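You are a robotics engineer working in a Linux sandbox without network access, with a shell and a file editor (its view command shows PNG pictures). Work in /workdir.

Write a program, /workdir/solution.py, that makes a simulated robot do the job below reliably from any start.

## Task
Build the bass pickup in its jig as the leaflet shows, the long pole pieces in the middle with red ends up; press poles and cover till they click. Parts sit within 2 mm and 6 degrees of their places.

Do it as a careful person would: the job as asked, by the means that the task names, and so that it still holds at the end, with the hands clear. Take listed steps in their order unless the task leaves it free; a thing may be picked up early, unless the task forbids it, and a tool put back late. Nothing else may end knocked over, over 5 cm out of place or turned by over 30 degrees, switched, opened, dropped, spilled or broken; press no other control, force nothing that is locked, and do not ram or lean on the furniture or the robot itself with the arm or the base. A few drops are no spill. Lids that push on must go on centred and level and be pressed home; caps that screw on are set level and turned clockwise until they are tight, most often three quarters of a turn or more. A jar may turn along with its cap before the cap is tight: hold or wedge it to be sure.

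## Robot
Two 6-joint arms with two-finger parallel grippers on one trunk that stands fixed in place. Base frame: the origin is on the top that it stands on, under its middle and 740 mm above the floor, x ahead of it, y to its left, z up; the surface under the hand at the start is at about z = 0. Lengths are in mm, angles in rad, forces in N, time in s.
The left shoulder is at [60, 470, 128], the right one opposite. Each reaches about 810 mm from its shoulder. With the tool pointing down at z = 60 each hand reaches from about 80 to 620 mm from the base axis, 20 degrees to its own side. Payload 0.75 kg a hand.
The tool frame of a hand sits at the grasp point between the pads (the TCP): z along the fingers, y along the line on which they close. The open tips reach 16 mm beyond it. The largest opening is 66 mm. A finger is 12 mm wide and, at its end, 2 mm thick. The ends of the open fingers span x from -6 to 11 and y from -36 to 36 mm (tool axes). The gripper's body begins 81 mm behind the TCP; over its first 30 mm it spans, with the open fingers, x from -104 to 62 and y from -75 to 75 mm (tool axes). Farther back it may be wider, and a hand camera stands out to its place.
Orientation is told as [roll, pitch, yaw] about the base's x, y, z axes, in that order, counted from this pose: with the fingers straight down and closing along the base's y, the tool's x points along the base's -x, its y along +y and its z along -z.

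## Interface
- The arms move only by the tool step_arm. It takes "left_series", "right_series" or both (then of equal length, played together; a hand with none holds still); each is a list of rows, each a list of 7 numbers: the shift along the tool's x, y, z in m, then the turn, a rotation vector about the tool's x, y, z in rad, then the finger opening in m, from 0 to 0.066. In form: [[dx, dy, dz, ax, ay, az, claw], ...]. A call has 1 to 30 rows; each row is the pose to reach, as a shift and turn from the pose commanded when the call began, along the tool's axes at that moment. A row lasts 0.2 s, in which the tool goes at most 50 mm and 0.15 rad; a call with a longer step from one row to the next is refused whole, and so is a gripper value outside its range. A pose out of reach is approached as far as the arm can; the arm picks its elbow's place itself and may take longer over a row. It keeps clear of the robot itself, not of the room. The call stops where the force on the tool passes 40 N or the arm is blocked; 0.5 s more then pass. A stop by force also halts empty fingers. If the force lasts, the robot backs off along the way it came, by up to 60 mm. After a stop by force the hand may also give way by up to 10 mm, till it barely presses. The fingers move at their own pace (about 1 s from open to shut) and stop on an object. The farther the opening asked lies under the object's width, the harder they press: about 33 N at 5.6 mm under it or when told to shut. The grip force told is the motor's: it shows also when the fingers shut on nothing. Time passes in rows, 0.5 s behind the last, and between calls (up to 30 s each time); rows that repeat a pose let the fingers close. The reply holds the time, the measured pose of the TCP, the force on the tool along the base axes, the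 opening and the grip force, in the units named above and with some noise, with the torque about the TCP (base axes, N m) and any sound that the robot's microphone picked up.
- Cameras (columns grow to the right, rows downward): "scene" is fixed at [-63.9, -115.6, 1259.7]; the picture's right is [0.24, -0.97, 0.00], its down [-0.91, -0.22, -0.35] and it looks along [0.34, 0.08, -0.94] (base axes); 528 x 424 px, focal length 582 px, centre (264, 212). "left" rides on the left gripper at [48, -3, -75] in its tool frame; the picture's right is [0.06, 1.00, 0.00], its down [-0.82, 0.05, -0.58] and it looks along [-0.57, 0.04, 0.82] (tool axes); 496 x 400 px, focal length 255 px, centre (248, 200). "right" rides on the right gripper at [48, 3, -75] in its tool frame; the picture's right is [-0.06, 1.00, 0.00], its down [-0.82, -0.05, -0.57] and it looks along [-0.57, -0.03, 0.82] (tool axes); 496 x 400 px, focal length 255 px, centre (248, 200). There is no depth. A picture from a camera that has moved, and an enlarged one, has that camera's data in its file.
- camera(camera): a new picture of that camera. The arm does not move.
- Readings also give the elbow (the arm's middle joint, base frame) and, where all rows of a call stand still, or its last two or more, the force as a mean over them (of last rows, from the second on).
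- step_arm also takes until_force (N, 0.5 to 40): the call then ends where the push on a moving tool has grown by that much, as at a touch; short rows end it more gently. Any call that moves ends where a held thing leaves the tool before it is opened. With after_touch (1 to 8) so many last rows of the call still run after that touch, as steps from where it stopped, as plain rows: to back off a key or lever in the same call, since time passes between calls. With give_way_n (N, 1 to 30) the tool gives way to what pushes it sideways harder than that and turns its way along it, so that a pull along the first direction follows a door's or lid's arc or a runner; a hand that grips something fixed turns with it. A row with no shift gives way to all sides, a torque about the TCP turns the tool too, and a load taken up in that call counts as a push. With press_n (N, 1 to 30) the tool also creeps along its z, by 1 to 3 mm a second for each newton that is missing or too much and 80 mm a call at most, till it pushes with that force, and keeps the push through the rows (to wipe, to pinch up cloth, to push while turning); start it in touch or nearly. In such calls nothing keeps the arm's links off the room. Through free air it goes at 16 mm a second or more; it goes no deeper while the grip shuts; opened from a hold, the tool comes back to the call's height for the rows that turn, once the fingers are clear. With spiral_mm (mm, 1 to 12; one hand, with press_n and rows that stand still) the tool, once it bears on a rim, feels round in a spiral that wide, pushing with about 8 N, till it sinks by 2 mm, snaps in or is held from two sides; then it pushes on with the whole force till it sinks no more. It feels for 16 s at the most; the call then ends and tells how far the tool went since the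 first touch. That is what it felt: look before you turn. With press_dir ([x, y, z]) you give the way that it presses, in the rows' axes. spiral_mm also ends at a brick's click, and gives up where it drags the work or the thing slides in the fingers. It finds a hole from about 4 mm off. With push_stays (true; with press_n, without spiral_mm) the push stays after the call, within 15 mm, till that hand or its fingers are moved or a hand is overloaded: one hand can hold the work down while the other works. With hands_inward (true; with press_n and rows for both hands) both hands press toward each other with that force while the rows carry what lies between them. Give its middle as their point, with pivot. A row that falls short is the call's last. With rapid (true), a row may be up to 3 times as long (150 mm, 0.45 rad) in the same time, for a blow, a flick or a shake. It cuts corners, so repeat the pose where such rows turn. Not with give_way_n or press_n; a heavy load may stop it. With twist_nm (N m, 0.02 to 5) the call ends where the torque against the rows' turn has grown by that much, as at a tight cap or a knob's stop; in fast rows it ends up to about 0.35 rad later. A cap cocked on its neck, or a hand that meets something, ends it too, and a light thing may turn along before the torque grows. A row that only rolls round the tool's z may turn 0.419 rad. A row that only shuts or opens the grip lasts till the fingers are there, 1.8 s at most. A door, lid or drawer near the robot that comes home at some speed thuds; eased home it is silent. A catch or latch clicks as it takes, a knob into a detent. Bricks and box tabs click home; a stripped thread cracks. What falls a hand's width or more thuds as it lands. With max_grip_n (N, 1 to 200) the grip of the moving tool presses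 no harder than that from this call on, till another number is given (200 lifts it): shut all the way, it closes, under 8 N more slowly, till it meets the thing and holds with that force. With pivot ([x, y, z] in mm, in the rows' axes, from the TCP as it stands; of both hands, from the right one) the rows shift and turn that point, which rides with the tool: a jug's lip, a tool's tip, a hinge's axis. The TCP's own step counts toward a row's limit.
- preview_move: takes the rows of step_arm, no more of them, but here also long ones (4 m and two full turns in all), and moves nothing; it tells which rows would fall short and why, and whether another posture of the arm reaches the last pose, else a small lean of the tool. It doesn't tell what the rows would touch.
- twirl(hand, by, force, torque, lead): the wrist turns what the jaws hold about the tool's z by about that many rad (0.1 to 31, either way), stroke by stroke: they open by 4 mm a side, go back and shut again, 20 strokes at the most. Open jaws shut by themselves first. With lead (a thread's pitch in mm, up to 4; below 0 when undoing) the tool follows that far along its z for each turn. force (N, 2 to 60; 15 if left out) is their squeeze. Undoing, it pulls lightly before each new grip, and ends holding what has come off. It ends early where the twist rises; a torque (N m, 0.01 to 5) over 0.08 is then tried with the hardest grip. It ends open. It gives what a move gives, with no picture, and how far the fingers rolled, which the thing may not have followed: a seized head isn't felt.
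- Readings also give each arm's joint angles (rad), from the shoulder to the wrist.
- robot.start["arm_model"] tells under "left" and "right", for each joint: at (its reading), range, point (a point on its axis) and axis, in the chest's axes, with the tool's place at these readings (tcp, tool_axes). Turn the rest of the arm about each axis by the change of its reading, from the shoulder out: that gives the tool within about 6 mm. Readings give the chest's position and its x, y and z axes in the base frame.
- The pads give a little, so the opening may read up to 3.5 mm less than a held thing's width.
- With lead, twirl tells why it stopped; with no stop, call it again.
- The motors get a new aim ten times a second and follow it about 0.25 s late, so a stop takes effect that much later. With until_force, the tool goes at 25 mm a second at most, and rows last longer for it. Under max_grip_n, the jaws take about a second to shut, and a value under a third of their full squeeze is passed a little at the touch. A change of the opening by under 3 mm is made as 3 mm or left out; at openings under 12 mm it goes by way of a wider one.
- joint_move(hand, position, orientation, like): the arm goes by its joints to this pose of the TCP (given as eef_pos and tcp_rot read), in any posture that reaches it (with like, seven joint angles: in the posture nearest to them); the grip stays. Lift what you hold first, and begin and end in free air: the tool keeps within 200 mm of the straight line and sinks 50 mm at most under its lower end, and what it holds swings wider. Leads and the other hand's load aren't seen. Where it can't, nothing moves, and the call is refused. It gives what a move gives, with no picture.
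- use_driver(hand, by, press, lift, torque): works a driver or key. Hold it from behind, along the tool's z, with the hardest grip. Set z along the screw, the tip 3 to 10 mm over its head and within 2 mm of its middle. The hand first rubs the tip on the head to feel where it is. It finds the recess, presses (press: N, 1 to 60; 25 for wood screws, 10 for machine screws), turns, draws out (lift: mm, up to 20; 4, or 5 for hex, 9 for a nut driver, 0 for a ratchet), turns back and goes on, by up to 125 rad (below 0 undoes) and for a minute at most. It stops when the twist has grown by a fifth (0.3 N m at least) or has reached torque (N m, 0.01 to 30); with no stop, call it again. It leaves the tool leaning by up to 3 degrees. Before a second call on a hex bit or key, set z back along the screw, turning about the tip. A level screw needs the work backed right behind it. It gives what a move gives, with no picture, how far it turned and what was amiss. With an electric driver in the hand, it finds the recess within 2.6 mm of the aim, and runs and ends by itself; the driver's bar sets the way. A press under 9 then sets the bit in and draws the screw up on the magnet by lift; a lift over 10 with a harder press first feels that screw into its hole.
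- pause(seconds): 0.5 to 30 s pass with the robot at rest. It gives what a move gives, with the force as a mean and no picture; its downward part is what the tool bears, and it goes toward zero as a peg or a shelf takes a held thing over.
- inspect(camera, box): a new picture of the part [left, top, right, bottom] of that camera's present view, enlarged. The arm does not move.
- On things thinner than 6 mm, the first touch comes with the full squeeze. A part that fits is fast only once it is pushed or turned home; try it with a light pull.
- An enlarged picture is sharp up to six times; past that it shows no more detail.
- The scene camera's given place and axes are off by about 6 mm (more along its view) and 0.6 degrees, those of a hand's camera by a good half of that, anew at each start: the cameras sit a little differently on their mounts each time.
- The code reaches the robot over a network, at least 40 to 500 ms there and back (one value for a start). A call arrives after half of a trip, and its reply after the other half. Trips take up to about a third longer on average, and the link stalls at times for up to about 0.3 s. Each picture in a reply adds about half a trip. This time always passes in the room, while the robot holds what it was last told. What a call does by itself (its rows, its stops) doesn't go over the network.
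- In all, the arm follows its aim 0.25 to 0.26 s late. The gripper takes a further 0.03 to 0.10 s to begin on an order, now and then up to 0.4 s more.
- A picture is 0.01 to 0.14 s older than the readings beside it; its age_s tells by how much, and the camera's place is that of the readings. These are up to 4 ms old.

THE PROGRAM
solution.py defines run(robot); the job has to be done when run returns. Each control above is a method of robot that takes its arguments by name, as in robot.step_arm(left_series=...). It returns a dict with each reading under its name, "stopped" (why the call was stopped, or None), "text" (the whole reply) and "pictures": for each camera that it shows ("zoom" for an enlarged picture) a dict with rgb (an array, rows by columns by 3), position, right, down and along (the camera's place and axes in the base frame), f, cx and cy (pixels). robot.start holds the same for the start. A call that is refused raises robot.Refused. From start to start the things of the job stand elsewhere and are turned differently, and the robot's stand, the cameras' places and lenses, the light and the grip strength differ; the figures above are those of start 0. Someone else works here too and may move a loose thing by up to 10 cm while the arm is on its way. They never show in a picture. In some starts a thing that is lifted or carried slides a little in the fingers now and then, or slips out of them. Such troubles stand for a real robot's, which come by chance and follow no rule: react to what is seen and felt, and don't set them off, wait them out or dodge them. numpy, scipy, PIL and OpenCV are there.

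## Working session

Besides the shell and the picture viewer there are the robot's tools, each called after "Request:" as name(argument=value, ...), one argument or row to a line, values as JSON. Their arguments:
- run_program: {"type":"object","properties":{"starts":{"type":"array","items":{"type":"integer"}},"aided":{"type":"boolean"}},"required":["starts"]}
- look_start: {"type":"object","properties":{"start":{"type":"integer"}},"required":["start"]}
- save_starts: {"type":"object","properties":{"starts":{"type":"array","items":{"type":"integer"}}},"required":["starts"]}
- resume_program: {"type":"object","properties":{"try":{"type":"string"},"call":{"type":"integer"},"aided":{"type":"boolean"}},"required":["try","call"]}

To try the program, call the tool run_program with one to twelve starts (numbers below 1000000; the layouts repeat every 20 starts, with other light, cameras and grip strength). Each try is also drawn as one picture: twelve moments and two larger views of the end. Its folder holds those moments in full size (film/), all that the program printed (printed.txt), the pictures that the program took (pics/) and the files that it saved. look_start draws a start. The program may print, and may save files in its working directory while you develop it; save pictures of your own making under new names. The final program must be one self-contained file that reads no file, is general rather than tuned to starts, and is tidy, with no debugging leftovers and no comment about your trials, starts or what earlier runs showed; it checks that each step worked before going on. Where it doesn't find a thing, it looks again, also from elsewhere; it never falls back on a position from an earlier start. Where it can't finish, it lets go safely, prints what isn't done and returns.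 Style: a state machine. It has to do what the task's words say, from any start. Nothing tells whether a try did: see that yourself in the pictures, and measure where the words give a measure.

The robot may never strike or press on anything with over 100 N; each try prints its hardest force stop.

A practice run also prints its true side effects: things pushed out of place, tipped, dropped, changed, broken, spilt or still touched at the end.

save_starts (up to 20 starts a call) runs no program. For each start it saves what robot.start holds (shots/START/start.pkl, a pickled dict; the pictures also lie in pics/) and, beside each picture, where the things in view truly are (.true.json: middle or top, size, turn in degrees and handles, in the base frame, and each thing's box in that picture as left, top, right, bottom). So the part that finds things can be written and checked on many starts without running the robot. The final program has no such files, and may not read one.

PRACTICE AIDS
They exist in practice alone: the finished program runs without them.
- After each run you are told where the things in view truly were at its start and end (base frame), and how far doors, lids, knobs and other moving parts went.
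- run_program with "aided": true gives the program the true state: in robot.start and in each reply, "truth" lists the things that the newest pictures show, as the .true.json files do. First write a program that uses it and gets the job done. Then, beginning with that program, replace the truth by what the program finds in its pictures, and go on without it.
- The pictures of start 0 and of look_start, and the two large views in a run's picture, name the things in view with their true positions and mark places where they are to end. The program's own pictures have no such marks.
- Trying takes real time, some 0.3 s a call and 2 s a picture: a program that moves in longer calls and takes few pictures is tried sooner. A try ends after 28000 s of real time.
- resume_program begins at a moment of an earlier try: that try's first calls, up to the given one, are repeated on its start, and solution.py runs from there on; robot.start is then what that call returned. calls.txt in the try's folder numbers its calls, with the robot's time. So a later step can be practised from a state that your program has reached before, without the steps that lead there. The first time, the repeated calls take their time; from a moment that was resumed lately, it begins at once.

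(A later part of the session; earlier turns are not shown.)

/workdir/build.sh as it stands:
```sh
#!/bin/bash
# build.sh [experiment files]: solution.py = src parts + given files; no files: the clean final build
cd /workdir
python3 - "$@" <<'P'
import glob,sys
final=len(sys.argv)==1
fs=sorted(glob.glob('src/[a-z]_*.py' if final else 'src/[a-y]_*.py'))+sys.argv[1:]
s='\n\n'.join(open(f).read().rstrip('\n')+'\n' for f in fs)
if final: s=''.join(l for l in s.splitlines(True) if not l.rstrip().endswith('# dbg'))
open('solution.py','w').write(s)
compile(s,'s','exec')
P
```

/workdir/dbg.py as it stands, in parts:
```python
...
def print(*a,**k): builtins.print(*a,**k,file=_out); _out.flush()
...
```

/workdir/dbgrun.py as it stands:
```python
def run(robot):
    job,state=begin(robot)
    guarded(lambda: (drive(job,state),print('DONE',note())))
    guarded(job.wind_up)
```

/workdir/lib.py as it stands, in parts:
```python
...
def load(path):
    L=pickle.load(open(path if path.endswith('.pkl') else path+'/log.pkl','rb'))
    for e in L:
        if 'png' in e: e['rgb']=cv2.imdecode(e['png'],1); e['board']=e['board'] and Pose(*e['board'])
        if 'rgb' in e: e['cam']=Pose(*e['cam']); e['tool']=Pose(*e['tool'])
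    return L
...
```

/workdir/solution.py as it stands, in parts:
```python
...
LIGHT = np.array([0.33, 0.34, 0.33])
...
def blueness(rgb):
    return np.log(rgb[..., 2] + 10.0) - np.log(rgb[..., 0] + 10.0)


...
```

View /workdir/tmp/m.png

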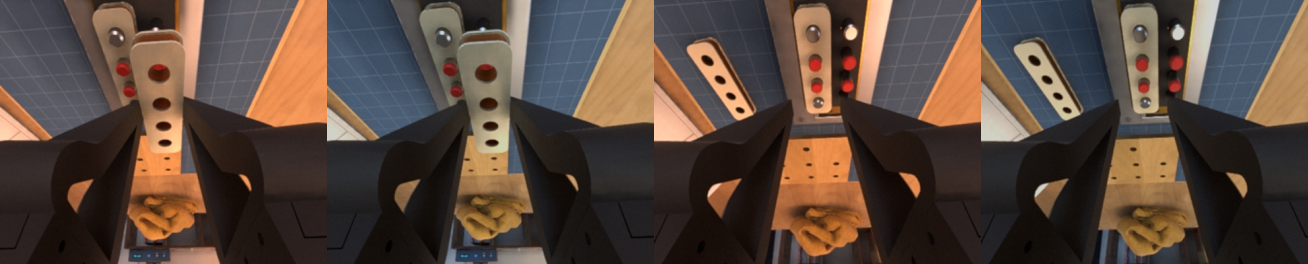

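Request:
save_starts(
  starts=[1000,1001,1002,1003,1004,1005,1006,1007,1008,1009,1010,1011,1012,1013,1014,1015,1016,1017,1018,1019],
)

```text
shots/1000: start.pkl, pics/000_scene.true.json, pics/000_right.true.json, pics/000_left.true.json
shots/1001: start.pkl, pics/000_scene.true.json, pics/000_right.true.json, pics/000_left.true.json
shots/1002: start.pkl, pics/000_scene.true.json, pics/000_right.true.json, pics/000_left.true.json
shots/1003: start.pkl, pics/000_scene.true.json, pics/000_right.true.json, pics/000_left.true.json
shots/1004: start.pkl, pics/000_scene.true.json, pics/000_right.true.json, pics/000_left.true.json
shots/1005: start.pkl, pics/000_scene.true.json, pics/000_right.true.json, pics/000_left.true.json
shots/1006: start.pkl, pics/000_scene.true.json, pics/000_right.true.json, pics/000_left.true.json
shots/1007: start.pkl, pics/000_scene.true.json, pics/000_right.true.json, pics/000_left.true.json
shots/1008: start.pkl, pics/000_scene.true.json, pics/000_right.true.json, pics/000_left.true.json
shots/1009: start.pkl, pics/000_scene.true.json, pics/000_right.true.json, pics/000_left.true.json
shots/1010: start.pkl, pics/000_scene.true.json, pics/000_right.true.json, pics/000_left.true.json
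shots/1011: start.pkl, pics/000_scene.true.json, pics/000_right.true.json, pics/000_left.true.json
shots/1012: start.pkl, pics/000_scene.true.json, pics/000_right.true.json, pics/000_left.true.json
shots/1013: start.pkl, pics/000_scene.true.json, pics/000_right.true.json, pics/000_left.true.json
shots/1014: start.pkl, pics/000_scene.true.json, pics/000_right.true.json, pics/000_left.true.json
shots/1015: start.pkl, pics/000_scene.true.json, pics/000_right.true.json, pics/000_left.true.json
shots/1016: start.pkl, pics/000_scene.true.json, pics/000_right.true.json, pics/000_left.true.json
shots/1017: start.pkl, pics/000_scene.true.json, pics/000_right.true.json, pics/000_left.true.json
shots/1018: start.pkl, pics/000_scene.true.json, pics/000_right.true.json, pics/000_left.true.json
shots/1019: start.pkl, pics/000_scene.true.json, pics/000_right.true.json, pics/000_left.true.json
```

Request:
save_starts(
  starts=[1020,1021,1022,1023,1024,1025,1026,1027,1028,1029,1030,1031,1032,1033,1034,1035,1036,1037,1038,1039],
)

```text
shots/1020: start.pkl, pics/000_scene.true.json, pics/000_right.true.json, pics/000_left.true.json
shots/1021: start.pkl, pics/000_scene.true.json, pics/000_right.true.json, pics/000_left.true.json
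shots/1022: start.pkl, pics/000_scene.true.json, pics/000_right.true.json, pics/000_left.true.json
shots/1023: start.pkl, pics/000_scene.true.json, pics/000_right.true.json, pics/000_left.true.json
shots/1024: start.pkl, pics/000_scene.true.json, pics/000_right.true.json, pics/000_left.true.json
shots/1025: start.pkl, pics/000_scene.true.json, pics/000_right.true.json, pics/000_left.true.json
shots/1026: start.pkl, pics/000_scene.true.json, pics/000_right.true.json, pics/000_left.true.json
shots/1027: start.pkl, pics/000_scene.true.json, pics/000_right.true.json, pics/000_left.true.json
shots/1028: start.pkl, pics/000_scene.true.json, pics/000_right.true.json, pics/000_left.true.json
shots/1029: start.pkl, pics/000_scene.true.json, pics/000_right.true.json, pics/000_left.true.json
shots/1030: start.pkl, pics/000_scene.true.json, pics/000_right.true.json, pics/000_left.true.json
shots/1031: start.pkl, pics/000_scene.true.json, pics/000_right.true.json, pics/000_left.true.json
shots/1032: start.pkl, pics/000_scene.true.json, pics/000_right.true.json, pics/000_left.true.json
shots/1033: start.pkl, pics/000_scene.true.json, pics/000_right.true.json, pics/000_left.true.json
shots/1034: start.pkl, pics/000_scene.true.json, pics/000_right.true.json, pics/000_left.true.json
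shots/1035: start.pkl, pics/000_scene.true.json, pics/000_right.true.json, pics/000_left.true.json
shots/1036: start.pkl, pics/000_scene.true.json, pics/000_right.true.json, pics/000_left.true.json
shots/1037: start.pkl, pics/000_scene.true.json, pics/000_right.true.json, pics/000_left.true.json
shots/1038: start.pkl, pics/000_scene.true.json, pics/000_right.true.json, pics/000_left.true.json
shots/1039: start.pkl, pics/000_scene.true.json, pics/000_right.true.json, pics/000_left.true.json
```

Request:
save_starts(
  starts=[1040,1041,1042,1043,1044,1045,1046,1047,1048,1049,1050,1051,1052,1053,1054,1055,1056,1057,1058,1059],
)

```text
shots/1040: start.pkl, pics/000_scene.true.json, pics/000_right.true.json, pics/000_left.true.json
shots/1041: start.pkl, pics/000_scene.true.json, pics/000_right.true.json, pics/000_left.true.json
shots/1042: start.pkl, pics/000_scene.true.json, pics/000_right.true.json, pics/000_left.true.json
shots/1043: start.pkl, pics/000_scene.true.json, pics/000_right.true.json, pics/000_left.true.json
shots/1044: start.pkl, pics/000_scene.true.json, pics/000_right.true.json, pics/000_left.true.json
shots/1045: start.pkl, pics/000_scene.true.json, pics/000_right.true.json, pics/000_left.true.json
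shots/1046: start.pkl, pics/000_scene.true.json, pics/000_right.true.json, pics/000_left.true.json
shots/1047: start.pkl, pics/000_scene.true.json, pics/000_right.true.json, pics/000_left.true.json
shots/1048: start.pkl, pics/000_scene.true.json, pics/000_right.true.json, pics/000_left.true.json
shots/1049: start.pkl, pics/000_scene.true.json, pics/000_right.true.json, pics/000_left.true.json
shots/1050: start.pkl, pics/000_scene.true.json, pics/000_right.true.json, pics/000_left.true.json
shots/1051: start.pkl, pics/000_scene.true.json, pics/000_right.true.json, pics/000_left.true.json
shots/1052: start.pkl, pics/000_scene.true.json, pics/000_right.true.json, pics/000_left.true.json
shots/1053: start.pkl, pics/000_scene.true.json, pics/000_right.true.json, pics/000_left.true.json
shots/1054: start.pkl, pics/000_scene.true.json, pics/000_right.true.json, pics/000_left.true.json
shots/1055: start.pkl, pics/000_scene.true.json, pics/000_right.true.json, pics/000_left.true.json
shots/1056: start.pkl, pics/000_scene.true.json, pics/000_right.true.json, pics/000_left.true.json
shots/1057: start.pkl, pics/000_scene.true.json, pics/000_right.true.json, pics/000_left.true.json
shots/1058: start.pkl, pics/000_scene.true.json, pics/000_right.true.json, pics/000_left.true.json
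shots/1059: start.pkl, pics/000_scene.true.json, pics/000_right.true.json, pics/000_left.true.json
```

Request:
save_starts(
  starts=[1060,1061,1062,1063,1064,1065,1066,1067,1068,1069,1070,1071,1072,1073,1074,1075,1076,1077,1078,1079],
)

```text
shots/1060: start.pkl, pics/000_scene.true.json, pics/000_right.true.json, pics/000_left.true.json
shots/1061: start.pkl, pics/000_scene.true.json, pics/000_right.true.json, pics/000_left.true.json
shots/1062: start.pkl, pics/000_scene.true.json, pics/000_right.true.json, pics/000_left.true.json
shots/1063: start.pkl, pics/000_scene.true.json, pics/000_right.true.json, pics/000_left.true.json
shots/1064: start.pkl, pics/000_scene.true.json, pics/000_right.true.json, pics/000_left.true.json
shots/1065: start.pkl, pics/000_scene.true.json, pics/000_right.true.json, pics/000_left.true.json
shots/1066: start.pkl, pics/000_scene.true.json, pics/000_right.true.json, pics/000_left.true.json
shots/1067: start.pkl, pics/000_scene.true.json, pics/000_right.true.json, pics/000_left.true.json
shots/1068: start.pkl, pics/000_scene.true.json, pics/000_right.true.json, pics/000_left.true.json
shots/1069: start.pkl, pics/000_scene.true.json, pics/000_right.true.json, pics/000_left.true.json
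shots/1070: start.pkl, pics/000_scene.true.json, pics/000_right.true.json, pics/000_left.true.json
shots/1071: start.pkl, pics/000_scene.true.json, pics/000_right.true.json, pics/000_left.true.json
shots/1072: start.pkl, pics/000_scene.true.json, pics/000_right.true.json, pics/000_left.true.json
shots/1073: start.pkl, pics/000_scene.true.json, pics/000_right.true.json, pics/000_left.true.json
shots/1074: start.pkl, pics/000_scene.true.json, pics/000_right.true.json, pics/000_left.true.json
shots/1075: start.pkl, pics/000_scene.true.json, pics/000_right.true.json, pics/000_left.true.json
shots/1076: start.pkl, pics/000_scene.true.json, pics/000_right.true.json, pics/000_left.true.json
shots/1077: start.pkl, pics/000_scene.true.json, pics/000_right.true.json, pics/000_left.true.json
shots/1078: start.pkl, pics/000_scene.true.json, pics/000_right.true.json, pics/000_left.true.json
shots/1079: start.pkl, pics/000_scene.true.json, pics/000_right.true.json, pics/000_left.true.json
```

Request:
save_starts(
  starts=[1080,1081,1082,1083,1084,1085,1086,1087,1088,1089,1090,1091,1092,1093,1094,1095,1096,1097,1098,1099],
)

```text
shots/1080: start.pkl, pics/000_scene.true.json, pics/000_right.true.json, pics/000_left.true.json
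shots/1081: start.pkl, pics/000_scene.true.json, pics/000_right.true.json, pics/000_left.true.json
shots/1082: start.pkl, pics/000_scene.true.json, pics/000_right.true.json, pics/000_left.true.json
shots/1083: start.pkl, pics/000_scene.true.json, pics/000_right.true.json, pics/000_left.true.json
shots/1084: start.pkl, pics/000_scene.true.json, pics/000_right.true.json, pics/000_left.true.json
shots/1085: start.pkl, pics/000_scene.true.json, pics/000_right.true.json, pics/000_left.true.json
shots/1086: start.pkl, pics/000_scene.true.json, pics/000_right.true.json, pics/000_left.true.json
shots/1087: start.pkl, pics/000_scene.true.json, pics/000_right.true.json, pics/000_left.true.json
shots/1088: start.pkl, pics/000_scene.true.json, pics/000_right.true.json, pics/000_left.true.json
shots/1089: start.pkl, pics/000_scene.true.json, pics/000_right.true.json, pics/000_left.true.json
shots/1090: start.pkl, pics/000_scene.true.json, pics/000_right.true.json, pics/000_left.true.json
shots/1091: start.pkl, pics/000_scene.true.json, pics/000_right.true.json, pics/000_left.true.json
shots/1092: start.pkl, pics/000_scene.true.json, pics/000_right.true.json, pics/000_left.true.json
shots/1093: start.pkl, pics/000_scene.true.json, pics/000_right.true.json, pics/000_left.true.json
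shots/1094: start.pkl, pics/000_scene.true.json, pics/000_right.true.json, pics/000_left.true.json
shots/1095: start.pkl, pics/000_scene.true.json, pics/000_right.true.json, pics/000_left.true.json
shots/1096: start.pkl, pics/000_scene.true.json, pics/000_right.true.json, pics/000_left.true.json
shots/1097: start.pkl, pics/000_scene.true.json, pics/000_right.true.json, pics/000_left.true.json
shots/1098: start.pkl, pics/000_scene.true.json, pics/000_right.true.json, pics/000_left.true.json
shots/1099: start.pkl, pics/000_scene.true.json, pics/000_right.true.json, pics/000_left.true.json
```

```bash
cd /workdir; cat > t50.py <<'E'
import cv2,numpy as np,glob,os,json
import solution as S
src={}
for d in sorted(glob.glob('runs/*_start*')):
    s=int(d.split('start')[1].split('_')[0])
    if os.path.exists(d+'/pics/000_left.png'): src[s]=d
for d in glob.glob('shots/1???'): src[int(d[6:])]=d
rows=[]
for s,d in sorted(src.items()):
    for side in ('left','right'):
        rgb=cv2.imread(d+'/pics/000_%s.png'%side)[...,::-1].astype(np.float32); soft=cv2.GaussianBlur(rgb,(0,0),2.0)
        b=S.blueness(soft)[:230]; m=b>np.percentile(b,93)-0.12
        g=rgb@S.LIGHT.astype(np.float32)
        c=np.median(soft[:230][m],0)
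        hp=g-cv2.GaussianBlur(g,(0,0),1.5)
        noise=1.48*np.median(np.abs(hp[:230][m]))/c.mean()
        gr=lambda s:np.hypot(*np.gradient(cv2.GaussianBlur(g,(0,0),s)))
        g1,g2=gr(0.5),gr(2.0); top=g2>np.percentile(g2,98)
        sharp=np.median(g1[top]/g2[top])
        rows.append([s,side=='right',np.median(b[m]),np.log(c[1]/np.sqrt(c[0]*c[2])),c.mean(),noise*100,sharp,np.mean(rgb.max(2)>253)*100,json.load(open(d+'/pics/000_%s.json'%side))['f']])
rows=np.array(rows)
np.set_printoptions(precision=2,suppress=True,linewidth=170)
print(np.percentile(rows[:,2:],[0,5,50,95,100],axis=0))
for k,n in enumerate(['blue','green','bright','noise','sharp','clip','f'],2):
    o=np.argsort(rows[:,k]); f=lambda i:'%d%s:%.2f'%(rows[i,0],'lr'[int(rows[i,1])],rows[i,k])
    print(n,'LOW',*map(f,o[:6]),'HIGH',*map(f,o[::-1][:6]))
E
python3 t50.py
```

```text
[[  0.09  -0.05  55.11   1.1    1.55   0.   254.8 ]
 [  0.28  -0.02  68.02   1.44   1.65   0.   254.8 ]
 [  0.39   0.    84.33   2.14   1.84   0.11 254.8 ]
 [  0.49   0.03 108.77   3.37   2.27  10.24 254.8 ]
 [  0.57   0.04 120.89   4.71   2.39  20.84 254.8 ]]
blue LOW 404r:0.09 12l:0.14 317r:0.21 157r:0.22 321l:0.23 45l:0.24 HIGH 3r:0.57 322r:0.53 1074l:0.53 23l:0.53 105r:0.52 3l:0.52
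green LOW 404r:-0.05 317r:-0.04 1055l:-0.04 4l:-0.04 401l:-0.03 1035r:-0.03 HIGH 102l:0.04 45l:0.03 3r:0.03 1080l:0.03 1043l:0.03 23l:0.03
bright LOW 14r:55.11 406r:55.50 1018l:57.98 1006r:59.07 48l:62.26 1008l:62.82 HIGH 107l:120.89 1067l:118.58 41l:117.88 117l:116.01 405l:115.69 9l:113.39
noise LOW 1067l:1.10 1034l:1.23 1066l:1.26 1024r:1.27 303l:1.28 1082l:1.28 HIGH 48l:4.71 1045r:4.09 1006r:4.01 1018l:4.01 101r:3.94 1043l:3.82
sharp LOW 1075l:1.55 1093l:1.55 45l:1.55 17l:1.58 1005l:1.59 1015l:1.60 HIGH 314r:2.39 108r:2.38 1011r:2.38 1052r:2.35 1083r:2.35 1073r:2.34
clip LOW 0r:0.00 2l:0.00 5l:0.00 4r:0.00 26l:0.00 45l:0.00 HIGH 1028r:20.84 1043r:15.64 26r:15.50 1012r:14.65 108r:14.44 318r:13.91
f LOW 0l:254.80 0r:254.80 1l:254.80 1r:254.80 2l:254.80 2r:254.80 HIGH 1099r:254.80 1099l:254.80 1098r:254.80 1098l:254.80 1097r:254.80 1097l:254.80
```

```bash
cd /workdir && ./build.sh dbg.py dbgrun.py
```

```text
(no output)
```

Request:
run_program(
  starts=[404,1075,1093,1018,1006,1028,1043,1067,1074,1045,1055,1037],
)

```text
start 404: the program ran to its end; ended at 1137 s after 1138 calls; force stops 0; side effects: none; picture: runs/053_start404/film.png
truly, at the start (base frame, mm): pickup coil middle [442.0, -180.0, 18.0], turned -105.0 degrees; pickup coil middle [449.0, -29.0, 18.0], turned 97.0 degrees; short pole piece middle [380.0, 165.0, 23.0], turned -90.0 degrees; long pole piece middle [425.0, 165.0, 25.0], turned -90.0 degrees; long pole piece middle [335.0, 165.0, 25.0], turned -90.0 degrees; short pole piece middle [380.0, 81.0, 23.0], turned -90.0 degrees; short pole piece middle [425.0, 81.0, 23.0], turned -90.0 degrees; long pole piece middle [380.0, 123.0, 25.0], turned -90.0 degrees; long pole piece middle [425.0, 123.0, 25.0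], turned -90.0 degrees; short pole piece middle [335.0, 123.0, 23.0], turned -90.0 degrees; pickup cover middle [222.0, -201.0, 21.0], turned -150.0 degrees; pickup baseplate middle [345.0, -50.0, 29.0], turned -90.0 degrees; pickup project board middle [365.0, -50.0, 16.0], turned -90.0 degrees; pickup leaflet middle [631.0, -51.0, 133.0], turned -87.0 degrees; tour t-shirt middle [364.0, 436.0, 35.0], its own corners (two of the hem, then the upper outer ends) [[388.0, 376.0, 1.0], [341.0, 427.0, 1.0], [375.0, 542.0, 1.0], [403.0, 460.0, 1.0]], the middle of its top edge [386.0, 452.0, 77.0], 17% lying open; orange patch plug middle [328.0, -489.0, 7.0], turned 11.0 degrees
truly, at the end (base frame, mm): pickup coil middle [358.0, -49.0, 39.0], turned -90.0 degrees; pickup coil middle [333.0, -50.0, 39.0], turned 90.0 degrees; short pole piece middle [357.0, -78.0, 39.0], turned -90.0 degrees; long pole piece middle [333.0, -40.0, 41.0], turned -90.0 degrees; long pole piece middle [358.0, -40.0, 41.0], turned -90.0 degrees; short pole piece middle [358.0, -21.0, 39.0], turned -90.0 degrees; short pole piece middle [333.0, -21.0, 39.0], turned -91.0 degrees; long pole piece middle [358.0, -59.0, 41.0], turned -90.0 degrees; long pole piece middle [333.0, -59.0, 41.0], turned -90.0 degrees; short pole piece middle [332.0, -78.0, 39.0], turned -90.0 degrees; pickup cover middle [345.0, -50.0, 38.0], turned -90.0 degrees; tour t-shirt middle [364.0, 436.0, 35.0], its own corners (two of the hem, then the upper outer ends) [[388.0, 376.0, 1.0], [341.0, 427.0, 1.0], [375.0, 542.0, 1.0], [403.0, 460.0, 1.0]], the middle of its top edge [386.0, 452.0, 77.0], 17% lying open; orange patch plug middle [292.0, -489.0, 7.0], turned 172.0 degrees; orange patch plug middle [328.0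, -489.0, 7.0], turned 11.0 degrees; red patch plug middle [253.0, -489.0, 7.0], turned 8.0 degrees; red patch plug middle [217.0, -489.0, 7.0], turned 155.0 degrees

start 1075: the program ran to its end; ended at 906 s after 1078 calls; force stops 0; side effects: none; picture: runs/053_start1075/film.png
truly, at the start (base frame, mm): pickup coil middle [494.0, -122.0, 18.0], turned 81.0 degrees; pickup coil middle [378.0, -215.0, 18.0], turned -95.0 degrees; short pole piece middle [380.0, 165.0, 23.0], turned -90.0 degrees; long pole piece middle [425.0, 165.0, 25.0], turned -90.0 degrees; long pole piece middle [335.0, 165.0, 25.0], turned -90.0 degrees; short pole piece middle [380.0, 81.0, 23.0], turned -90.0 degrees; short pole piece middle [425.0, 81.0, 23.0], turned -90.0 degrees; long pole piece middle [380.0, 123.0, 25.0], turned -90.0 degrees; long pole piece middle [425.0, 123.0, 25.0], turned -90.0 degrees; short pole piece middle [335.0, 123.0, 23.0], turned -90.0 degrees; pickup cover middle [272.0, -193.0, 22.0], turned 13.0 degrees; pickup baseplate middle [345.0, -50.0, 29.0], turned -90.0 degrees; pickup project board middle [365.0, -50.0, 16.0], turned -90.0 degrees; tour t-shirt middle [364.0, 436.0, 35.0], its own corners (two of the hem, then the upper outer ends) [[388.0, 376.0, 1.0], [341.0, 427.0, 1.0], [375.0, 542.0, 1.0], [403.0, 460.0, 1.0]], the middle of its top edge [386.0, 452.0, 77.0], 17% lying open; pickup leaflet middle [638.0, -81.0, 133.0], turned -91.0 degrees
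truly, at the end (base frame, mm): pickup coil middle [358.0, -49.0, 39.0], turned 90.0 degrees; pickup coil middle [333.0, -50.0, 39.0], turned -90.0 degrees; short pole piece middle [357.0, -78.0, 39.0], turned -87.0 degrees; long pole piece middle [332.0, -40.0, 41.0], turned -89.0 degrees; long pole piece middle [357.0, -40.0, 41.0], turned -90.0 degrees; short pole piece middle [357.0, -21.0, 39.0], turned -90.0 degrees; short pole piece middle [332.0, -21.0, 39.0], turned -90.0 degrees; long pole piece middle [357.0, -59.0, 41.0], turned -90.0 degrees; long pole piece middle [332.0, -59.0, 41.0], turned -90.0 degrees; short pole piece middle [332.0, -78.0, 39.0], turned -90.0 degrees; pickup cover middle [345.0, -50.0, 38.0], turned 90.0 degrees; tour t-shirt middle [364.0, 436.0, 35.0], its own corners (two of the hem, then the upper outer ends) [[388.0, 376.0, 1.0], [341.0, 427.0, 1.0], [375.0, 542.0, 1.0], [403.0, 460.0, 1.0]], the middle of its top edge [386.0, 452.0, 77.0], 17% lying open; orange patch plug middle [292.0, -489.0, 7.0], turned 172.0 degrees; red patch plug middle [253.0, -489.0, 7.0], turned 8.0 degrees; orange patch plug middle [328.0, -489.0, 7.0], turned 11.0 degrees; pickup baseplate middle [345.0, -50.0, 29.0], turned -90.0 degrees

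start 1093: the program ran to its end; ended at 995 s after 1149 calls; force stops 0; side effects: none; picture: runs/053_start1093/film.png
truly, at the start (base frame, mm): pickup coil middle [463.0, 17.0, 18.0], turned 123.0 degrees; pickup coil middle [378.0, -215.0, 18.0], turned -95.0 degrees; short pole piece middle [380.0, 165.0, 23.0], turned -90.0 degrees; long pole piece middle [425.0, 165.0, 25.0], turned -90.0 degrees; long pole piece middle [335.0, 165.0, 25.0], turned -90.0 degrees; short pole piece middle [380.0, 81.0, 23.0], turned -90.0 degrees; short pole piece middle [425.0, 81.0, 23.0], turned -90.0 degrees; long pole piece middle [380.0, 123.0, 25.0], turned -90.0 degrees; long pole piece middle [425.0, 123.0, 25.0], turned -90.0 degrees; short pole piece middle [335.0, 123.0, 23.0], turned -90.0 degrees; pickup cover middle [227.0, -170.0, 22.0], turned 89.0 degrees; pickup baseplate middle [345.0, -50.0, 29.0], turned -90.0 degrees; tour t-shirt middle [364.0, 436.0, 35.0], its own corners (two of the hem, then the upper outer ends) [[388.0, 376.0, 1.0], [341.0, 427.0, 1.0], [375.0, 542.0, 1.0], [403.0, 460.0, 1.0]], the middle of its top edge [386.0, 452.0, 77.0], 17% lying open; pickup project board middle [365.0, -50.0, 16.0], turned -90.0 degrees; pickup leaflet middle [622.0, -22.0, 133.0], turned -89.0 degrees
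truly, at the end (base frame, mm): pickup coil middle [333.0, -50.0, 39.0], turned 90.0 degrees; pickup coil middle [357.0, -50.0, 39.0], turned -90.0 degrees; short pole piece middle [358.0, -78.0, 39.0], turned -90.0 degrees; long pole piece middle [333.0, -40.0, 41.0], turned -90.0 degrees; long pole piece middle [358.0, -40.0, 41.0], turned -89.0 degrees; short pole piece middle [358.0, -21.0, 39.0], turned -90.0 degrees; short pole piece middle [333.0, -21.0, 39.0], turned -90.0 degrees; long pole piece middle [358.0, -59.0, 41.0], turned -90.0 degrees; long pole piece middle [333.0, -59.0, 41.0], turned -90.0 degrees; short pole piece middle [333.0, -78.0, 39.0], turned -89.0 degrees; pickup cover middle [345.0, -50.0, 38.0], turned 90.0 degrees; tour t-shirt middle [364.0, 436.0, 35.0], its own corners (two of the hem, then the upper outer ends) [[388.0, 376.0, 1.0], [341.0, 427.0, 1.0], [375.0, 542.0, 1.0], [403.0, 460.0, 1.0]], the middle of its top edge [386.0, 452.0, 77.0], 17% lying open; orange patch plug middle [292.0, -489.0, 7.0], turned 172.0 degrees; red patch plug middle [253.0, -489.0, 7.0], turned 8.0 degrees; orange patch plug middle [328.0, -489.0, 7.0], turned 11.0 degrees; red patch plug middle [217.0, -489.0, 7.0], turned 155.0 degrees

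start 1018: the program ran to its end; ended at 871 s after 1072 calls; force stops 0; side effects: none; picture: runs/053_start1018/film.png
truly, at the start (base frame, mm): pickup coil middle [432.0, -126.0, 18.0], turned -110.0 degrees; pickup coil middle [358.0, -309.0, 18.0], turned -153.0 degrees; short pole piece middle [330.0, 115.0, 23.0], turned -90.0 degrees; long pole piece middle [375.0, 115.0, 25.0], turned -90.0 degrees; long pole piece middle [285.0, 115.0, 25.0], turned -90.0 degrees; short pole piece middle [330.0, 31.0, 23.0], turned -90.0 degrees; short pole piece middle [375.0, 31.0, 23.0], turned -90.0 degrees; long pole piece middle [330.0, 73.0, 25.0], turned -90.0 degrees; long pole piece middle [375.0, 73.0, 25.0], turned -90.0 degrees; short pole piece middle [285.0, 73.0, 23.0], turned -90.0 degrees; pickup cover middle [235.0, -367.0, 20.0], turned -88.0 degrees; pickup baseplate middle [295.0, -100.0, 29.0], turned -90.0 degrees; pickup project board middle [315.0, -100.0, 16.0], turned -90.0 degrees; tour t-shirt middle [314.0, 386.0, 35.0], its own corners (two of the hem, then the upper outer ends) [[338.0, 326.0, 1.0], [291.0, 377.0, 1.0], [325.0, 492.0, 1.0], [353.0, 410.0, 1.0]], the middle of its top edge [336.0, 402.0, 77.0], 17% lying open; pickup leaflet middle [588.0, -174.0, 133.0], turned -91.0 degrees; orange patch plug middle [278.0, -539.0, 7.0], turned 11.0 degrees
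truly, at the end (base frame, mm): pickup coil middle [307.0, -99.0, 39.0], turned -90.0 degrees; pickup coil middle [282.0, -99.0, 39.0], turned -90.0 degrees; short pole piece middle [307.0, -128.0, 39.0], turned -90.0 degrees; long pole piece middle [282.0, -90.0, 41.0], turned -89.0 degrees; long pole piece middle [307.0, -90.0, 41.0], turned -88.0 degrees; short pole piece middle [307.0, -71.0, 39.0], turned -97.0 degrees; short pole piece middle [282.0, -71.0, 39.0], turned -91.0 degrees; long pole piece middle [307.0, -109.0, 41.0], turned -89.0 degrees; long pole piece middle [282.0, -109.0, 41.0], turned -45.0 degrees; short pole piece middle [282.0, -128.0, 39.0], turned -81.0 degrees; pickup cover middle [295.0, -99.0, 38.0], turned 90.0 degrees; tour t-shirt middle [314.0, 386.0, 35.0], its own corners (two of the hem, then the upper outer ends) [[338.0, 326.0, 1.0], [291.0, 377.0, 1.0], [325.0, 492.0, 1.0], [353.0, 410.0, 1.0]], the middle of its top edge [336.0, 402.0, 77.0], 17% lying open; pickup baseplate middle [295.0, -99.0, 29.0], turned -90.0 degrees; orange patch plug middle [278.0, -539.0, 7.0], turned 11.0 degrees; orange patch plug middle [242.0, -539.0, 7.0], turned 172.0 degrees; red patch plug middle [203.0, -539.0, 7.0], turned 8.0 degrees

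start 1006: the program ran to its end; ended at 888 s after 1056 calls; force stops 0; side effects: none; picture: runs/053_start1006/film.png
truly, at the start (base frame, mm): pickup coil middle [450.0, -73.0, 18.0], turned -48.0 degrees; pickup coil middle [441.0, -209.0, 18.0], turned -10.0 degrees; short pole piece middle [380.0, 165.0, 23.0], turned -90.0 degrees; long pole piece middle [425.0, 165.0, 25.0], turned -90.0 degrees; long pole piece middle [335.0, 165.0, 25.0], turned -90.0 degrees; short pole piece middle [380.0, 81.0, 23.0], turned -90.0 degrees; short pole piece middle [425.0, 81.0, 23.0], turned -90.0 degrees; long pole piece middle [380.0, 123.0, 25.0], turned -90.0 degrees; long pole piece middle [425.0, 123.0, 25.0], turned -90.0 degrees; short pole piece middle [335.0, 123.0, 23.0], turned -90.0 degrees; pickup cover middle [211.0, -236.0, 19.0], turned -77.0 degrees; pickup baseplate middle [345.0, -50.0, 29.0], turned -90.0 degrees; pickup project board middle [365.0, -50.0, 16.0], turned -90.0 degrees; tour t-shirt middle [364.0, 436.0, 35.0], its own corners (two of the hem, then the upper outer ends) [[388.0, 376.0, 1.0], [341.0, 427.0, 1.0], [375.0, 542.0, 1.0], [403.0, 460.0, 1.0]], the middle of its top edge [386.0, 452.0, 77.0], 17% lying open; pickup leaflet middle [627.0, 38.0, 133.0], turned -89.0 degrees
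truly, at the end (base frame, mm): pickup coil middle [333.0, -49.0, 39.0], turned -90.0 degrees; pickup coil middle [358.0, -49.0, 39.0], turned 90.0 degrees; short pole piece middle [358.0, -78.0, 39.0], turned -104.0 degrees; long pole piece middle [333.0, -40.0, 41.0], turned -89.0 degrees; long pole piece middle [358.0, -40.0, 41.0], turned -90.0 degrees; short pole piece middle [358.0, -21.0, 39.0], turned -90.0 degrees; short pole piece middle [333.0, -21.0, 39.0], turned -90.0 degrees; long pole piece middle [358.0, -59.0, 41.0], turned -90.0 degrees; long pole piece middle [333.0, -59.0, 41.0], turned -90.0 degrees; short pole piece middle [333.0, -78.0, 39.0], turned -92.0 degrees; pickup cover middle [345.0, -49.0, 38.0], turned -89.0 degrees; tour t-shirt middle [364.0, 436.0, 35.0], its own corners (two of the hem, then the upper outer ends) [[388.0, 376.0, 1.0], [341.0, 427.0, 1.0], [375.0, 542.0, 1.0], [403.0, 460.0, 1.0]], the middle of its top edge [386.0, 452.0, 77.0], 17% lying open; orange patch plug middle [292.0, -489.0, 7.0], turned 172.0 degrees; red patch plug middle [253.0, -489.0, 7.0], turned 8.0 degrees; orange patch plug middle [328.0, -489.0, 7.0], turned 11.0 degrees; pickup baseplate middle [345.0, -49.0, 29.0], turned -90.0 degrees

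start 1028: the program ran to its end; ended at 1070 s after 1097 calls; force stops 0; side effects: none; picture: runs/053_start1028/film.png
truly, at the start (base frame, mm): pickup coil middle [330.0, -308.0, 18.0], turned -49.0 degrees; pickup coil middle [430.0, -168.0, 18.0], turned 143.0 degrees; short pole piece middle [330.0, 115.0, 23.0], turned -90.0 degrees; long pole piece middle [375.0, 115.0, 25.0], turned -90.0 degrees; long pole piece middle [285.0, 115.0, 25.0], turned -90.0 degrees; short pole piece middle [330.0, 31.0, 23.0], turned -90.0 degrees; short pole piece middle [375.0, 31.0, 23.0], turned -90.0 degrees; long pole piece middle [330.0, 73.0, 25.0], turned -90.0 degrees; long pole piece middle [375.0, 73.0, 25.0], turned -90.0 degrees; short pole piece middle [285.0, 73.0, 23.0], turned -90.0 degrees; pickup cover middle [197.0, -210.0, 22.0], turned 44.0 degrees; pickup baseplate middle [295.0, -100.0, 29.0], turned -90.0 degrees; pickup project board middle [315.0, -100.0, 16.0], turned -90.0 degrees; tour t-shirt middle [314.0, 386.0, 35.0], its own corners (two of the hem, then the upper outer ends) [[338.0, 326.0, 1.0], [291.0, 377.0, 1.0], [325.0, 492.0, 1.0], [353.0, 410.0, 1.0]], the middle of its top edge [336.0, 402.0, 77.0], 17% lying open; pickup leaflet middle [591.0, -99.0, 133.0], turned -90.0 degrees
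truly, at the end (base frame, mm): pickup coil middle [282.0, -100.0, 39.0], turned 90.0 degrees; pickup coil middle [307.0, -100.0, 39.0], turned 91.0 degrees; short pole piece middle [307.0, -128.0, 39.0], turned -90.0 degrees; long pole piece middle [282.0, -90.0, 41.0], turned -89.0 degrees; long pole piece middle [282.0, -109.0, 41.0], turned -74.0 degrees; short pole piece middle [307.0, -71.0, 39.0], turned -90.0 degrees; short pole piece middle [282.0, -71.0, 39.0], turned -89.0 degrees; long pole piece middle [307.0, -109.0, 41.0], turned -89.0 degrees; long pole piece middle [307.0, -90.0, 41.0], turned -84.0 degrees; short pole piece middle [282.0, -128.0, 39.0], turned -82.0 degrees; pickup cover middle [295.0, -100.0, 38.0], turned 90.0 degrees; tour t-shirt middle [314.0, 386.0, 35.0], its own corners (two of the hem, then the upper outer ends) [[338.0, 326.0, 1.0], [291.0, 377.0, 1.0], [325.0, 492.0, 1.0], [353.0, 410.0, 1.0]], the middle of its top edge [336.0, 402.0, 77.0], 17% lying open; pickup baseplate middle [295.0, -100.0, 29.0], turned -90.0 degrees; orange patch plug middle [278.0, -539.0, 7.0], turned 11.0 degrees; orange patch plug middle [242.0, -539.0, 7.0], turned 172.0 degrees; pickup project board middle [315.0, -100.0, 16.0], turned -90.0 degrees

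start 1043: the program ran to its end; ended at 1179 s after 1198 calls; force stops 0; side effects: none; picture: runs/053_start1043/film.png
truly, at the start (base frame, mm): pickup coil middle [424.0, -179.0, 18.0], turned -121.0 degrees; pickup coil middle [429.0, -33.0, 18.0], turned 65.0 degrees; short pole piece middle [380.0, 165.0, 23.0], turned -90.0 degrees; long pole piece middle [425.0, 165.0, 25.0], turned -90.0 degrees; long pole piece middle [335.0, 165.0, 25.0], turned -90.0 degrees; short pole piece middle [380.0, 81.0, 23.0], turned -90.0 degrees; short pole piece middle [425.0, 81.0, 23.0], turned -90.0 degrees; long pole piece middle [380.0, 123.0, 25.0], turned -90.0 degrees; long pole piece middle [425.0, 123.0, 25.0], turned -90.0 degrees; short pole piece middle [335.0, 123.0, 23.0], turned -90.0 degrees; pickup cover middle [214.0, -196.0, 20.0], turned -143.0 degrees; pickup baseplate middle [345.0, -50.0, 29.0], turned -90.0 degrees; pickup project board middle [365.0, -50.0, 16.0], turned -90.0 degrees; tour t-shirt middle [364.0, 436.0, 35.0], its own corners (two of the hem, then the upper outer ends) [[388.0, 376.0, 1.0], [341.0, 427.0, 1.0], [375.0, 542.0, 1.0], [403.0, 460.0, 1.0]], the middle of its top edge [386.0, 452.0, 77.0], 17% lying open; pickup leaflet middle [625.0, -38.0, 133.0], turned -88.0 degrees
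truly, at the end (base frame, mm): pickup coil middle [332.0, -50.0, 39.0], turned -90.0 degrees; pickup coil middle [358.0, -49.0, 39.0], turned 90.0 degrees; short pole piece middle [357.0, -78.0, 39.0], turned -114.0 degrees; long pole piece middle [332.0, -40.0, 41.0], turned -89.0 degrees; long pole piece middle [357.0, -40.0, 41.0], turned -90.0 degrees; short pole piece middle [357.0, -21.0, 39.0], turned -89.0 degrees; short pole piece middle [332.0, -21.0, 39.0], turned -90.0 degrees; long pole piece middle [357.0, -59.0, 41.0], turned -104.0 degrees; long pole piece middle [332.0, -59.0, 41.0], turned -110.0 degrees; short pole piece middle [332.0, -78.0, 39.0], turned -90.0 degrees; pickup cover middle [345.0, -50.0, 38.0], turned -90.0 degrees; tour t-shirt middle [364.0, 436.0, 35.0], its own corners (two of the hem, then the upper outer ends) [[388.0, 376.0, 1.0], [341.0, 427.0, 1.0], [375.0, 542.0, 1.0], [403.0, 460.0, 1.0]], the middle of its top edge [386.0, 452.0, 77.0], 17% lying open; orange patch plug middle [292.0, -489.0, 7.0], turned 172.0 degrees; red patch plug middle [253.0, -489.0, 7.0], turned 8.0 degrees; orange patch plug middle [328.0, -489.0, 7.0], turned 11.0 degrees; pickup baseplate middle [345.0, -50.0, 29.0], turned -90.0 degrees

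start 1067: the program ran to its end; ended at 936 s after 1123 calls; force stops 0; side effects: none; picture: runs/053_start1067/film.png
truly, at the start (base frame, mm): pickup coil middle [481.0, 10.0, 18.0], turned -11.0 degrees; pickup coil middle [378.0, -215.0, 18.0], turned -95.0 degrees; short pole piece middle [380.0, 165.0, 23.0], turned -90.0 degrees; long pole piece middle [425.0, 165.0, 25.0], turned -90.0 degrees; long pole piece middle [335.0, 165.0, 25.0], turned -90.0 degrees; short pole piece middle [380.0, 81.0, 23.0], turned -90.0 degrees; short pole piece middle [425.0, 81.0, 23.0], turned -90.0 degrees; long pole piece middle [380.0, 123.0, 25.0], turned -90.0 degrees; long pole piece middle [425.0, 123.0, 25.0], turned -90.0 degrees; short pole piece middle [335.0, 123.0, 23.0], turned -90.0 degrees; pickup cover middle [258.0, -202.0, 22.0], turned 108.0 degrees; pickup baseplate middle [345.0, -50.0, 29.0], turned -90.0 degrees; pickup project board middle [365.0, -50.0, 16.0], turned -90.0 degrees; pickup leaflet middle [635.0, -50.0, 133.0], turned -90.0 degrees; tour t-shirt middle [364.0, 436.0, 35.0], its own corners (two of the hem, then the upper outer ends) [[388.0, 376.0, 1.0], [341.0, 427.0, 1.0], [375.0, 542.0, 1.0], [403.0, 460.0, 1.0]], the middle of its top edge [386.0, 452.0, 77.0], 17% lying open
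truly, at the end (base frame, mm): pickup coil middle [333.0, -49.0, 39.0], turned -90.0 degrees; pickup coil middle [357.0, -49.0, 39.0], turned -89.0 degrees; short pole piece middle [358.0, -78.0, 39.0], turned -89.0 degrees; long pole piece middle [332.0, -40.0, 41.0], turned -89.0 degrees; long pole piece middle [357.0, -40.0, 41.0], turned -86.0 degrees; short pole piece middle [357.0, -21.0, 39.0], turned -89.0 degrees; short pole piece middle [332.0, -21.0, 39.0], turned -89.0 degrees; long pole piece middle [358.0, -59.0, 41.0], turned -112.0 degrees; long pole piece middle [333.0, -59.0, 41.0], turned -111.0 degrees; short pole piece middle [333.0, -78.0, 39.0], turned -88.0 degrees; pickup cover middle [345.0, -50.0, 38.0], turned 90.0 degrees; tour t-shirt middle [364.0, 436.0, 35.0], its own corners (two of the hem, then the upper outer ends) [[388.0, 376.0, 1.0], [341.0, 427.0, 1.0], [375.0, 542.0, 1.0], [403.0, 460.0, 1.0]], the middle of its top edge [386.0, 452.0, 77.0], 17% lying open; orange patch plug middle [292.0, -489.0, 7.0], turned 172.0 degrees; red patch plug middle [253.0, -489.0, 7.0], turned 8.0 degrees; orange patch plug middle [328.0, -489.0, 7.0], turned 11.0 degrees; red patch plug middle [217.0, -489.0, 7.0], turned 155.0 degrees

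start 1074: the program ran to its end; ended at 865 s after 1101 calls; force stops 0; side effects: none; picture: runs/053_start1074/film.png
truly, at the start (base frame, mm): pickup coil middle [483.0, 96.0, 18.0], turned 126.0 degrees; pickup coil middle [489.0, -98.0, 18.0], turned -48.0 degrees; short pole piece middle [380.0, 165.0, 23.0], turned -90.0 degrees; long pole piece middle [425.0, 165.0, 25.0], turned -90.0 degrees; long pole piece middle [335.0, 165.0, 25.0], turned -90.0 degrees; short pole piece middle [380.0, 81.0, 23.0], turned -90.0 degrees; short pole piece middle [425.0, 81.0, 23.0], turned -90.0 degrees; long pole piece middle [380.0, 123.0, 25.0], turned -90.0 degrees; long pole piece middle [425.0, 123.0, 25.0], turned -90.0 degrees; short pole piece middle [335.0, 123.0, 23.0], turned -90.0 degrees; pickup cover middle [261.0, -304.0, 22.0], turned -102.0 degrees; pickup baseplate middle [345.0, -50.0, 29.0], turned -90.0 degrees; pickup project board middle [365.0, -50.0, 16.0], turned -90.0 degrees; pickup leaflet middle [635.0, -50.0, 133.0], turned -90.0 degrees; tour t-shirt middle [364.0, 436.0, 35.0], its own corners (two of the hem, then the upper outer ends) [[388.0, 376.0, 1.0], [341.0, 427.0, 1.0], [375.0, 542.0, 1.0], [403.0, 460.0, 1.0]], the middle of its top edge [386.0, 452.0, 77.0], 17% lying open
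truly, at the end (base frame, mm): pickup coil middle [332.0, -50.0, 39.0], turned 90.0 degrees; pickup coil middle [357.0, -49.0, 39.0], turned -90.0 degrees; short pole piece middle [356.0, -78.0, 39.0], turned -90.0 degrees; long pole piece middle [332.0, -40.0, 41.0], turned -88.0 degrees; long pole piece middle [357.0, -40.0, 41.0], turned -87.0 degrees; short pole piece middle [357.0, -21.0, 39.0], turned -89.0 degrees; short pole piece middle [332.0, -21.0, 39.0], turned -91.0 degrees; long pole piece middle [357.0, -59.0, 41.0], turned -89.0 degrees; long pole piece middle [332.0, -59.0, 41.0], turned -90.0 degrees; short pole piece middle [331.0, -78.0, 39.0], turned -83.0 degrees; pickup cover middle [344.0, -50.0, 38.0], turned -90.0 degrees; tour t-shirt middle [364.0, 436.0, 35.0], its own corners (two of the hem, then the upper outer ends) [[388.0, 376.0, 1.0], [341.0, 427.0, 1.0], [375.0, 542.0, 1.0], [403.0, 460.0, 1.0]], the middle of its top edge [386.0, 452.0, 77.0], 17% lying open; orange patch plug middle [292.0, -489.0, 7.0], turned 172.0 degrees; orange patch plug middle [328.0, -489.0, 7.0], turned 11.0 degrees; red patch plug middle [253.0, -489.0, 7.0], turned 8.0 degrees; red patch plug middle [217.0, -489.0, 7.0], turned 155.0 degrees

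start 1045: the program ran to its end; ended at 838 s after 1068 calls; force stops 0; side effects: none; picture: runs/053_start1045/film.png
truly, at the start (base frame, mm): pickup coil middle [452.0, 27.0, 18.0], turned 11.0 degrees; pickup coil middle [468.0, -190.0, 18.0], turned 105.0 degrees; short pole piece middle [380.0, 215.0, 23.0], turned -90.0 degrees; long pole piece middle [425.0, 215.0, 25.0], turned -90.0 degrees; long pole piece middle [335.0, 215.0, 25.0], turned -90.0 degrees; short pole piece middle [380.0, 131.0, 23.0], turned -90.0 degrees; short pole piece middle [425.0, 131.0, 23.0], turned -90.0 degrees; long pole piece middle [380.0, 173.0, 25.0], turned -90.0 degrees; long pole piece middle [425.0, 173.0, 25.0], turned -90.0 degrees; short pole piece middle [335.0, 173.0, 23.0], turned -90.0 degrees; pickup cover middle [205.0, -116.0, 18.0], turned 111.0 degrees; pickup baseplate middle [345.0, 0.0, 29.0], turned -90.0 degrees; pickup project board middle [365.0, 0.0, 16.0], turned -90.0 degrees; pickup leaflet middle [636.0, -20.0, 133.0], turned -90.0 degrees; tour t-shirt middle [364.0, 486.0, 35.0], its own corners (two of the hem, then the upper outer ends) [[388.0, 426.0, 1.0], [341.0, 477.0, 1.0], [375.0, 592.0, 1.0], [403.0, 510.0, 1.0]], the middle of its top edge [386.0, 502.0, 77.0], 17% lying open
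truly, at the end (base frame, mm): pickup coil middle [332.0, 0.0, 39.0], turned -90.0 degrees; pickup coil middle [356.0, 0.0, 39.0], turned 89.0 degrees; short pole piece middle [357.0, -28.0, 39.0], turned -90.0 degrees; long pole piece middle [332.0, 10.0, 41.0], turned -90.0 degrees; long pole piece middle [357.0, 10.0, 41.0], turned -90.0 degrees; short pole piece middle [357.0, 29.0, 39.0], turned -90.0 degrees; short pole piece middle [332.0, 29.0, 39.0], turned -90.0 degrees; long pole piece middle [357.0, -9.0, 41.0], turned -90.0 degrees; long pole piece middle [332.0, -9.0, 41.0], turned -90.0 degrees; short pole piece middle [332.0, -28.0, 39.0], turned -91.0 degrees; pickup cover middle [344.0, 0.0, 38.0], turned 90.0 degrees; tour t-shirt middle [364.0, 486.0, 35.0], its own corners (two of the hem, then the upper outer ends) [[388.0, 426.0, 1.0], [341.0, 477.0, 1.0], [375.0, 592.0, 1.0], [403.0, 510.0, 1.0]], the middle of its top edge [386.0, 502.0, 77.0], 17% lying open; orange patch plug middle [292.0, -439.0, 7.0], turned 172.0 degrees; red patch plug middle [253.0, -439.0, 7.0], turned 8.0 degrees; orange patch plug middle [328.0, -439.0, 7.0], turned 11.0 degrees; red patch plug middle [217.0, -439.0, 7.0], turned 155.0 degrees

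start 1055: the program ran to its end; ended at 1224 s after 1089 calls; force stops 0; side effects: none; picture: runs/053_start1055/film.png
truly, at the start (base frame, mm): pickup coil middle [494.0, -122.0, 18.0], turned 81.0 degrees; pickup coil middle [378.0, -215.0, 18.0], turned -95.0 degrees; short pole piece middle [380.0, 165.0, 23.0], turned -90.0 degrees; long pole piece middle [425.0, 165.0, 25.0], turned -90.0 degrees; long pole piece middle [335.0, 165.0, 25.0], turned -90.0 degrees; short pole piece middle [380.0, 81.0, 23.0], turned -90.0 degrees; short pole piece middle [425.0, 81.0, 23.0], turned -90.0 degrees; long pole piece middle [380.0, 123.0, 25.0], turned -90.0 degrees; long pole piece middle [425.0, 123.0, 25.0], turned -90.0 degrees; short pole piece middle [335.0, 123.0, 23.0], turned -90.0 degrees; pickup cover middle [272.0, -193.0, 22.0], turned 13.0 degrees; pickup baseplate middle [345.0, -50.0, 29.0], turned -90.0 degrees; pickup project board middle [365.0, -50.0, 16.0], turned -90.0 degrees; tour t-shirt middle [364.0, 436.0, 35.0], its own corners (two of the hem, then the upper outer ends) [[388.0, 376.0, 1.0], [341.0, 427.0, 1.0], [375.0, 542.0, 1.0], [403.0, 460.0, 1.0]], the middle of its top edge [386.0, 452.0, 77.0], 17% lying open; pickup leaflet middle [638.0, -81.0, 133.0], turned -91.0 degrees
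truly, at the end (base frame, mm): pickup coil middle [357.0, -50.0, 39.0], turned 90.0 degrees; pickup coil middle [332.0, -50.0, 39.0], turned -91.0 degrees; short pole piece middle [357.0, -78.0, 39.0], turned -90.0 degrees; long pole piece middle [332.0, -40.0, 41.0], turned -90.0 degrees; long pole piece middle [357.0, -40.0, 41.0], turned -88.0 degrees; short pole piece middle [357.0, -21.0, 39.0], turned -90.0 degrees; short pole piece middle [332.0, -21.0, 39.0], turned -90.0 degrees; long pole piece middle [357.0, -59.0, 41.0], turned -90.0 degrees; long pole piece middle [332.0, -59.0, 41.0], turned -89.0 degrees; short pole piece middle [332.0, -78.0, 39.0], turned -88.0 degrees; pickup cover middle [345.0, -50.0, 38.0], turned 89.0 degrees; tour t-shirt middle [364.0, 436.0, 35.0], its own corners (two of the hem, then the upper outer ends) [[388.0, 376.0, 1.0], [341.0, 427.0, 1.0], [375.0, 542.0, 1.0], [403.0, 460.0, 1.0]], the middle of its top edge [386.0, 452.0, 77.0], 17% lying open; red patch plug middle [253.0, -489.0, 7.0], turned 8.0 degrees; orange patch plug middle [292.0, -489.0, 7.0], turned 172.0 degrees; orange patch plug middle [328.0, -489.0, 7.0], turned 11.0 degrees; pickup baseplate middle [345.0, -50.0, 29.0], turned -90.0 degrees

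start 1037: the program ran to its end; ended at 1064 s after 1233 calls; force stops 0; side effects: none; picture: runs/053_start1037/film.png
truly, at the start (base frame, mm): pickup coil middle [471.0, -142.0, 18.0], turned -133.0 degrees; pickup coil middle [448.0, -261.0, 18.0], turned 12.0 degrees; short pole piece middle [380.0, 165.0, 23.0], turned -90.0 degrees; long pole piece middle [425.0, 165.0, 25.0], turned -90.0 degrees; long pole piece middle [335.0, 165.0, 25.0], turned -90.0 degrees; short pole piece middle [380.0, 81.0, 23.0], turned -90.0 degrees; short pole piece middle [425.0, 81.0, 23.0], turned -90.0 degrees; long pole piece middle [380.0, 123.0, 25.0], turned -90.0 degrees; long pole piece middle [459.0, 93.0, 17.0], turned -18.0 degrees; short pole piece middle [335.0, 123.0, 23.0], turned -90.0 degrees; pickup cover middle [205.0, -245.0, 17.0], turned 88.0 degrees; pickup baseplate middle [345.0, -50.0, 29.0], turned -90.0 degrees; pickup project board middle [365.0, -50.0, 16.0], turned -90.0 degrees; tour t-shirt middle [364.0, 436.0, 35.0], its own corners (two of the hem, then the upper outer ends) [[388.0, 376.0, 1.0], [341.0, 427.0, 1.0], [375.0, 542.0, 1.0], [403.0, 460.0, 1.0]], the middle of its top edge [386.0, 452.0, 77.0], 17% lying open; pickup leaflet middle [641.0, -78.0, 133.0], turned -89.0 degrees; orange patch plug middle [328.0, -489.0, 7.0], turned 11.0 degrees
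truly, at the end (base frame, mm): pickup coil middle [357.0, -50.0, 39.0], turned -90.0 degrees; pickup coil middle [332.0, -49.0, 39.0], turned 90.0 degrees; short pole piece middle [357.0, -78.0, 39.0], turned -89.0 degrees; long pole piece middle [357.0, -40.0, 41.0], turned -89.0 degrees; long pole piece middle [332.0, -59.0, 41.0], turned -90.0 degrees; short pole piece middle [357.0, -21.0, 39.0], turned -90.0 degrees; short pole piece middle [332.0, -21.0, 39.0], turned -90.0 degrees; long pole piece middle [357.0, -59.0, 41.0], turned -90.0 degrees; long pole piece middle [332.0, -40.0, 41.0], turned 80.0 degrees; short pole piece middle [332.0, -78.0, 39.0], turned -89.0 degrees; pickup cover middle [345.0, -50.0, 38.0], turned 89.0 degrees; tour t-shirt middle [364.0, 436.0, 35.0], its own corners (two of the hem, then the upper outer ends) [[388.0, 376.0, 1.0], [341.0, 427.0, 1.0], [375.0, 542.0, 1.0], [403.0, 460.0, 1.0]], the middle of its top edge [386.0, 452.0, 77.0], 17% lying open; orange patch plug middle [292.0, -489.0, 7.0], turned 172.0 degrees; orange patch plug middle [328.0, -489.0, 7.0], turned 11.0 degrees; pickup baseplate middle [345.0, -50.0, 29.0], turned -90.0 degrees; orange patch lead middle [310.0, -600.0, 3.0]
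```

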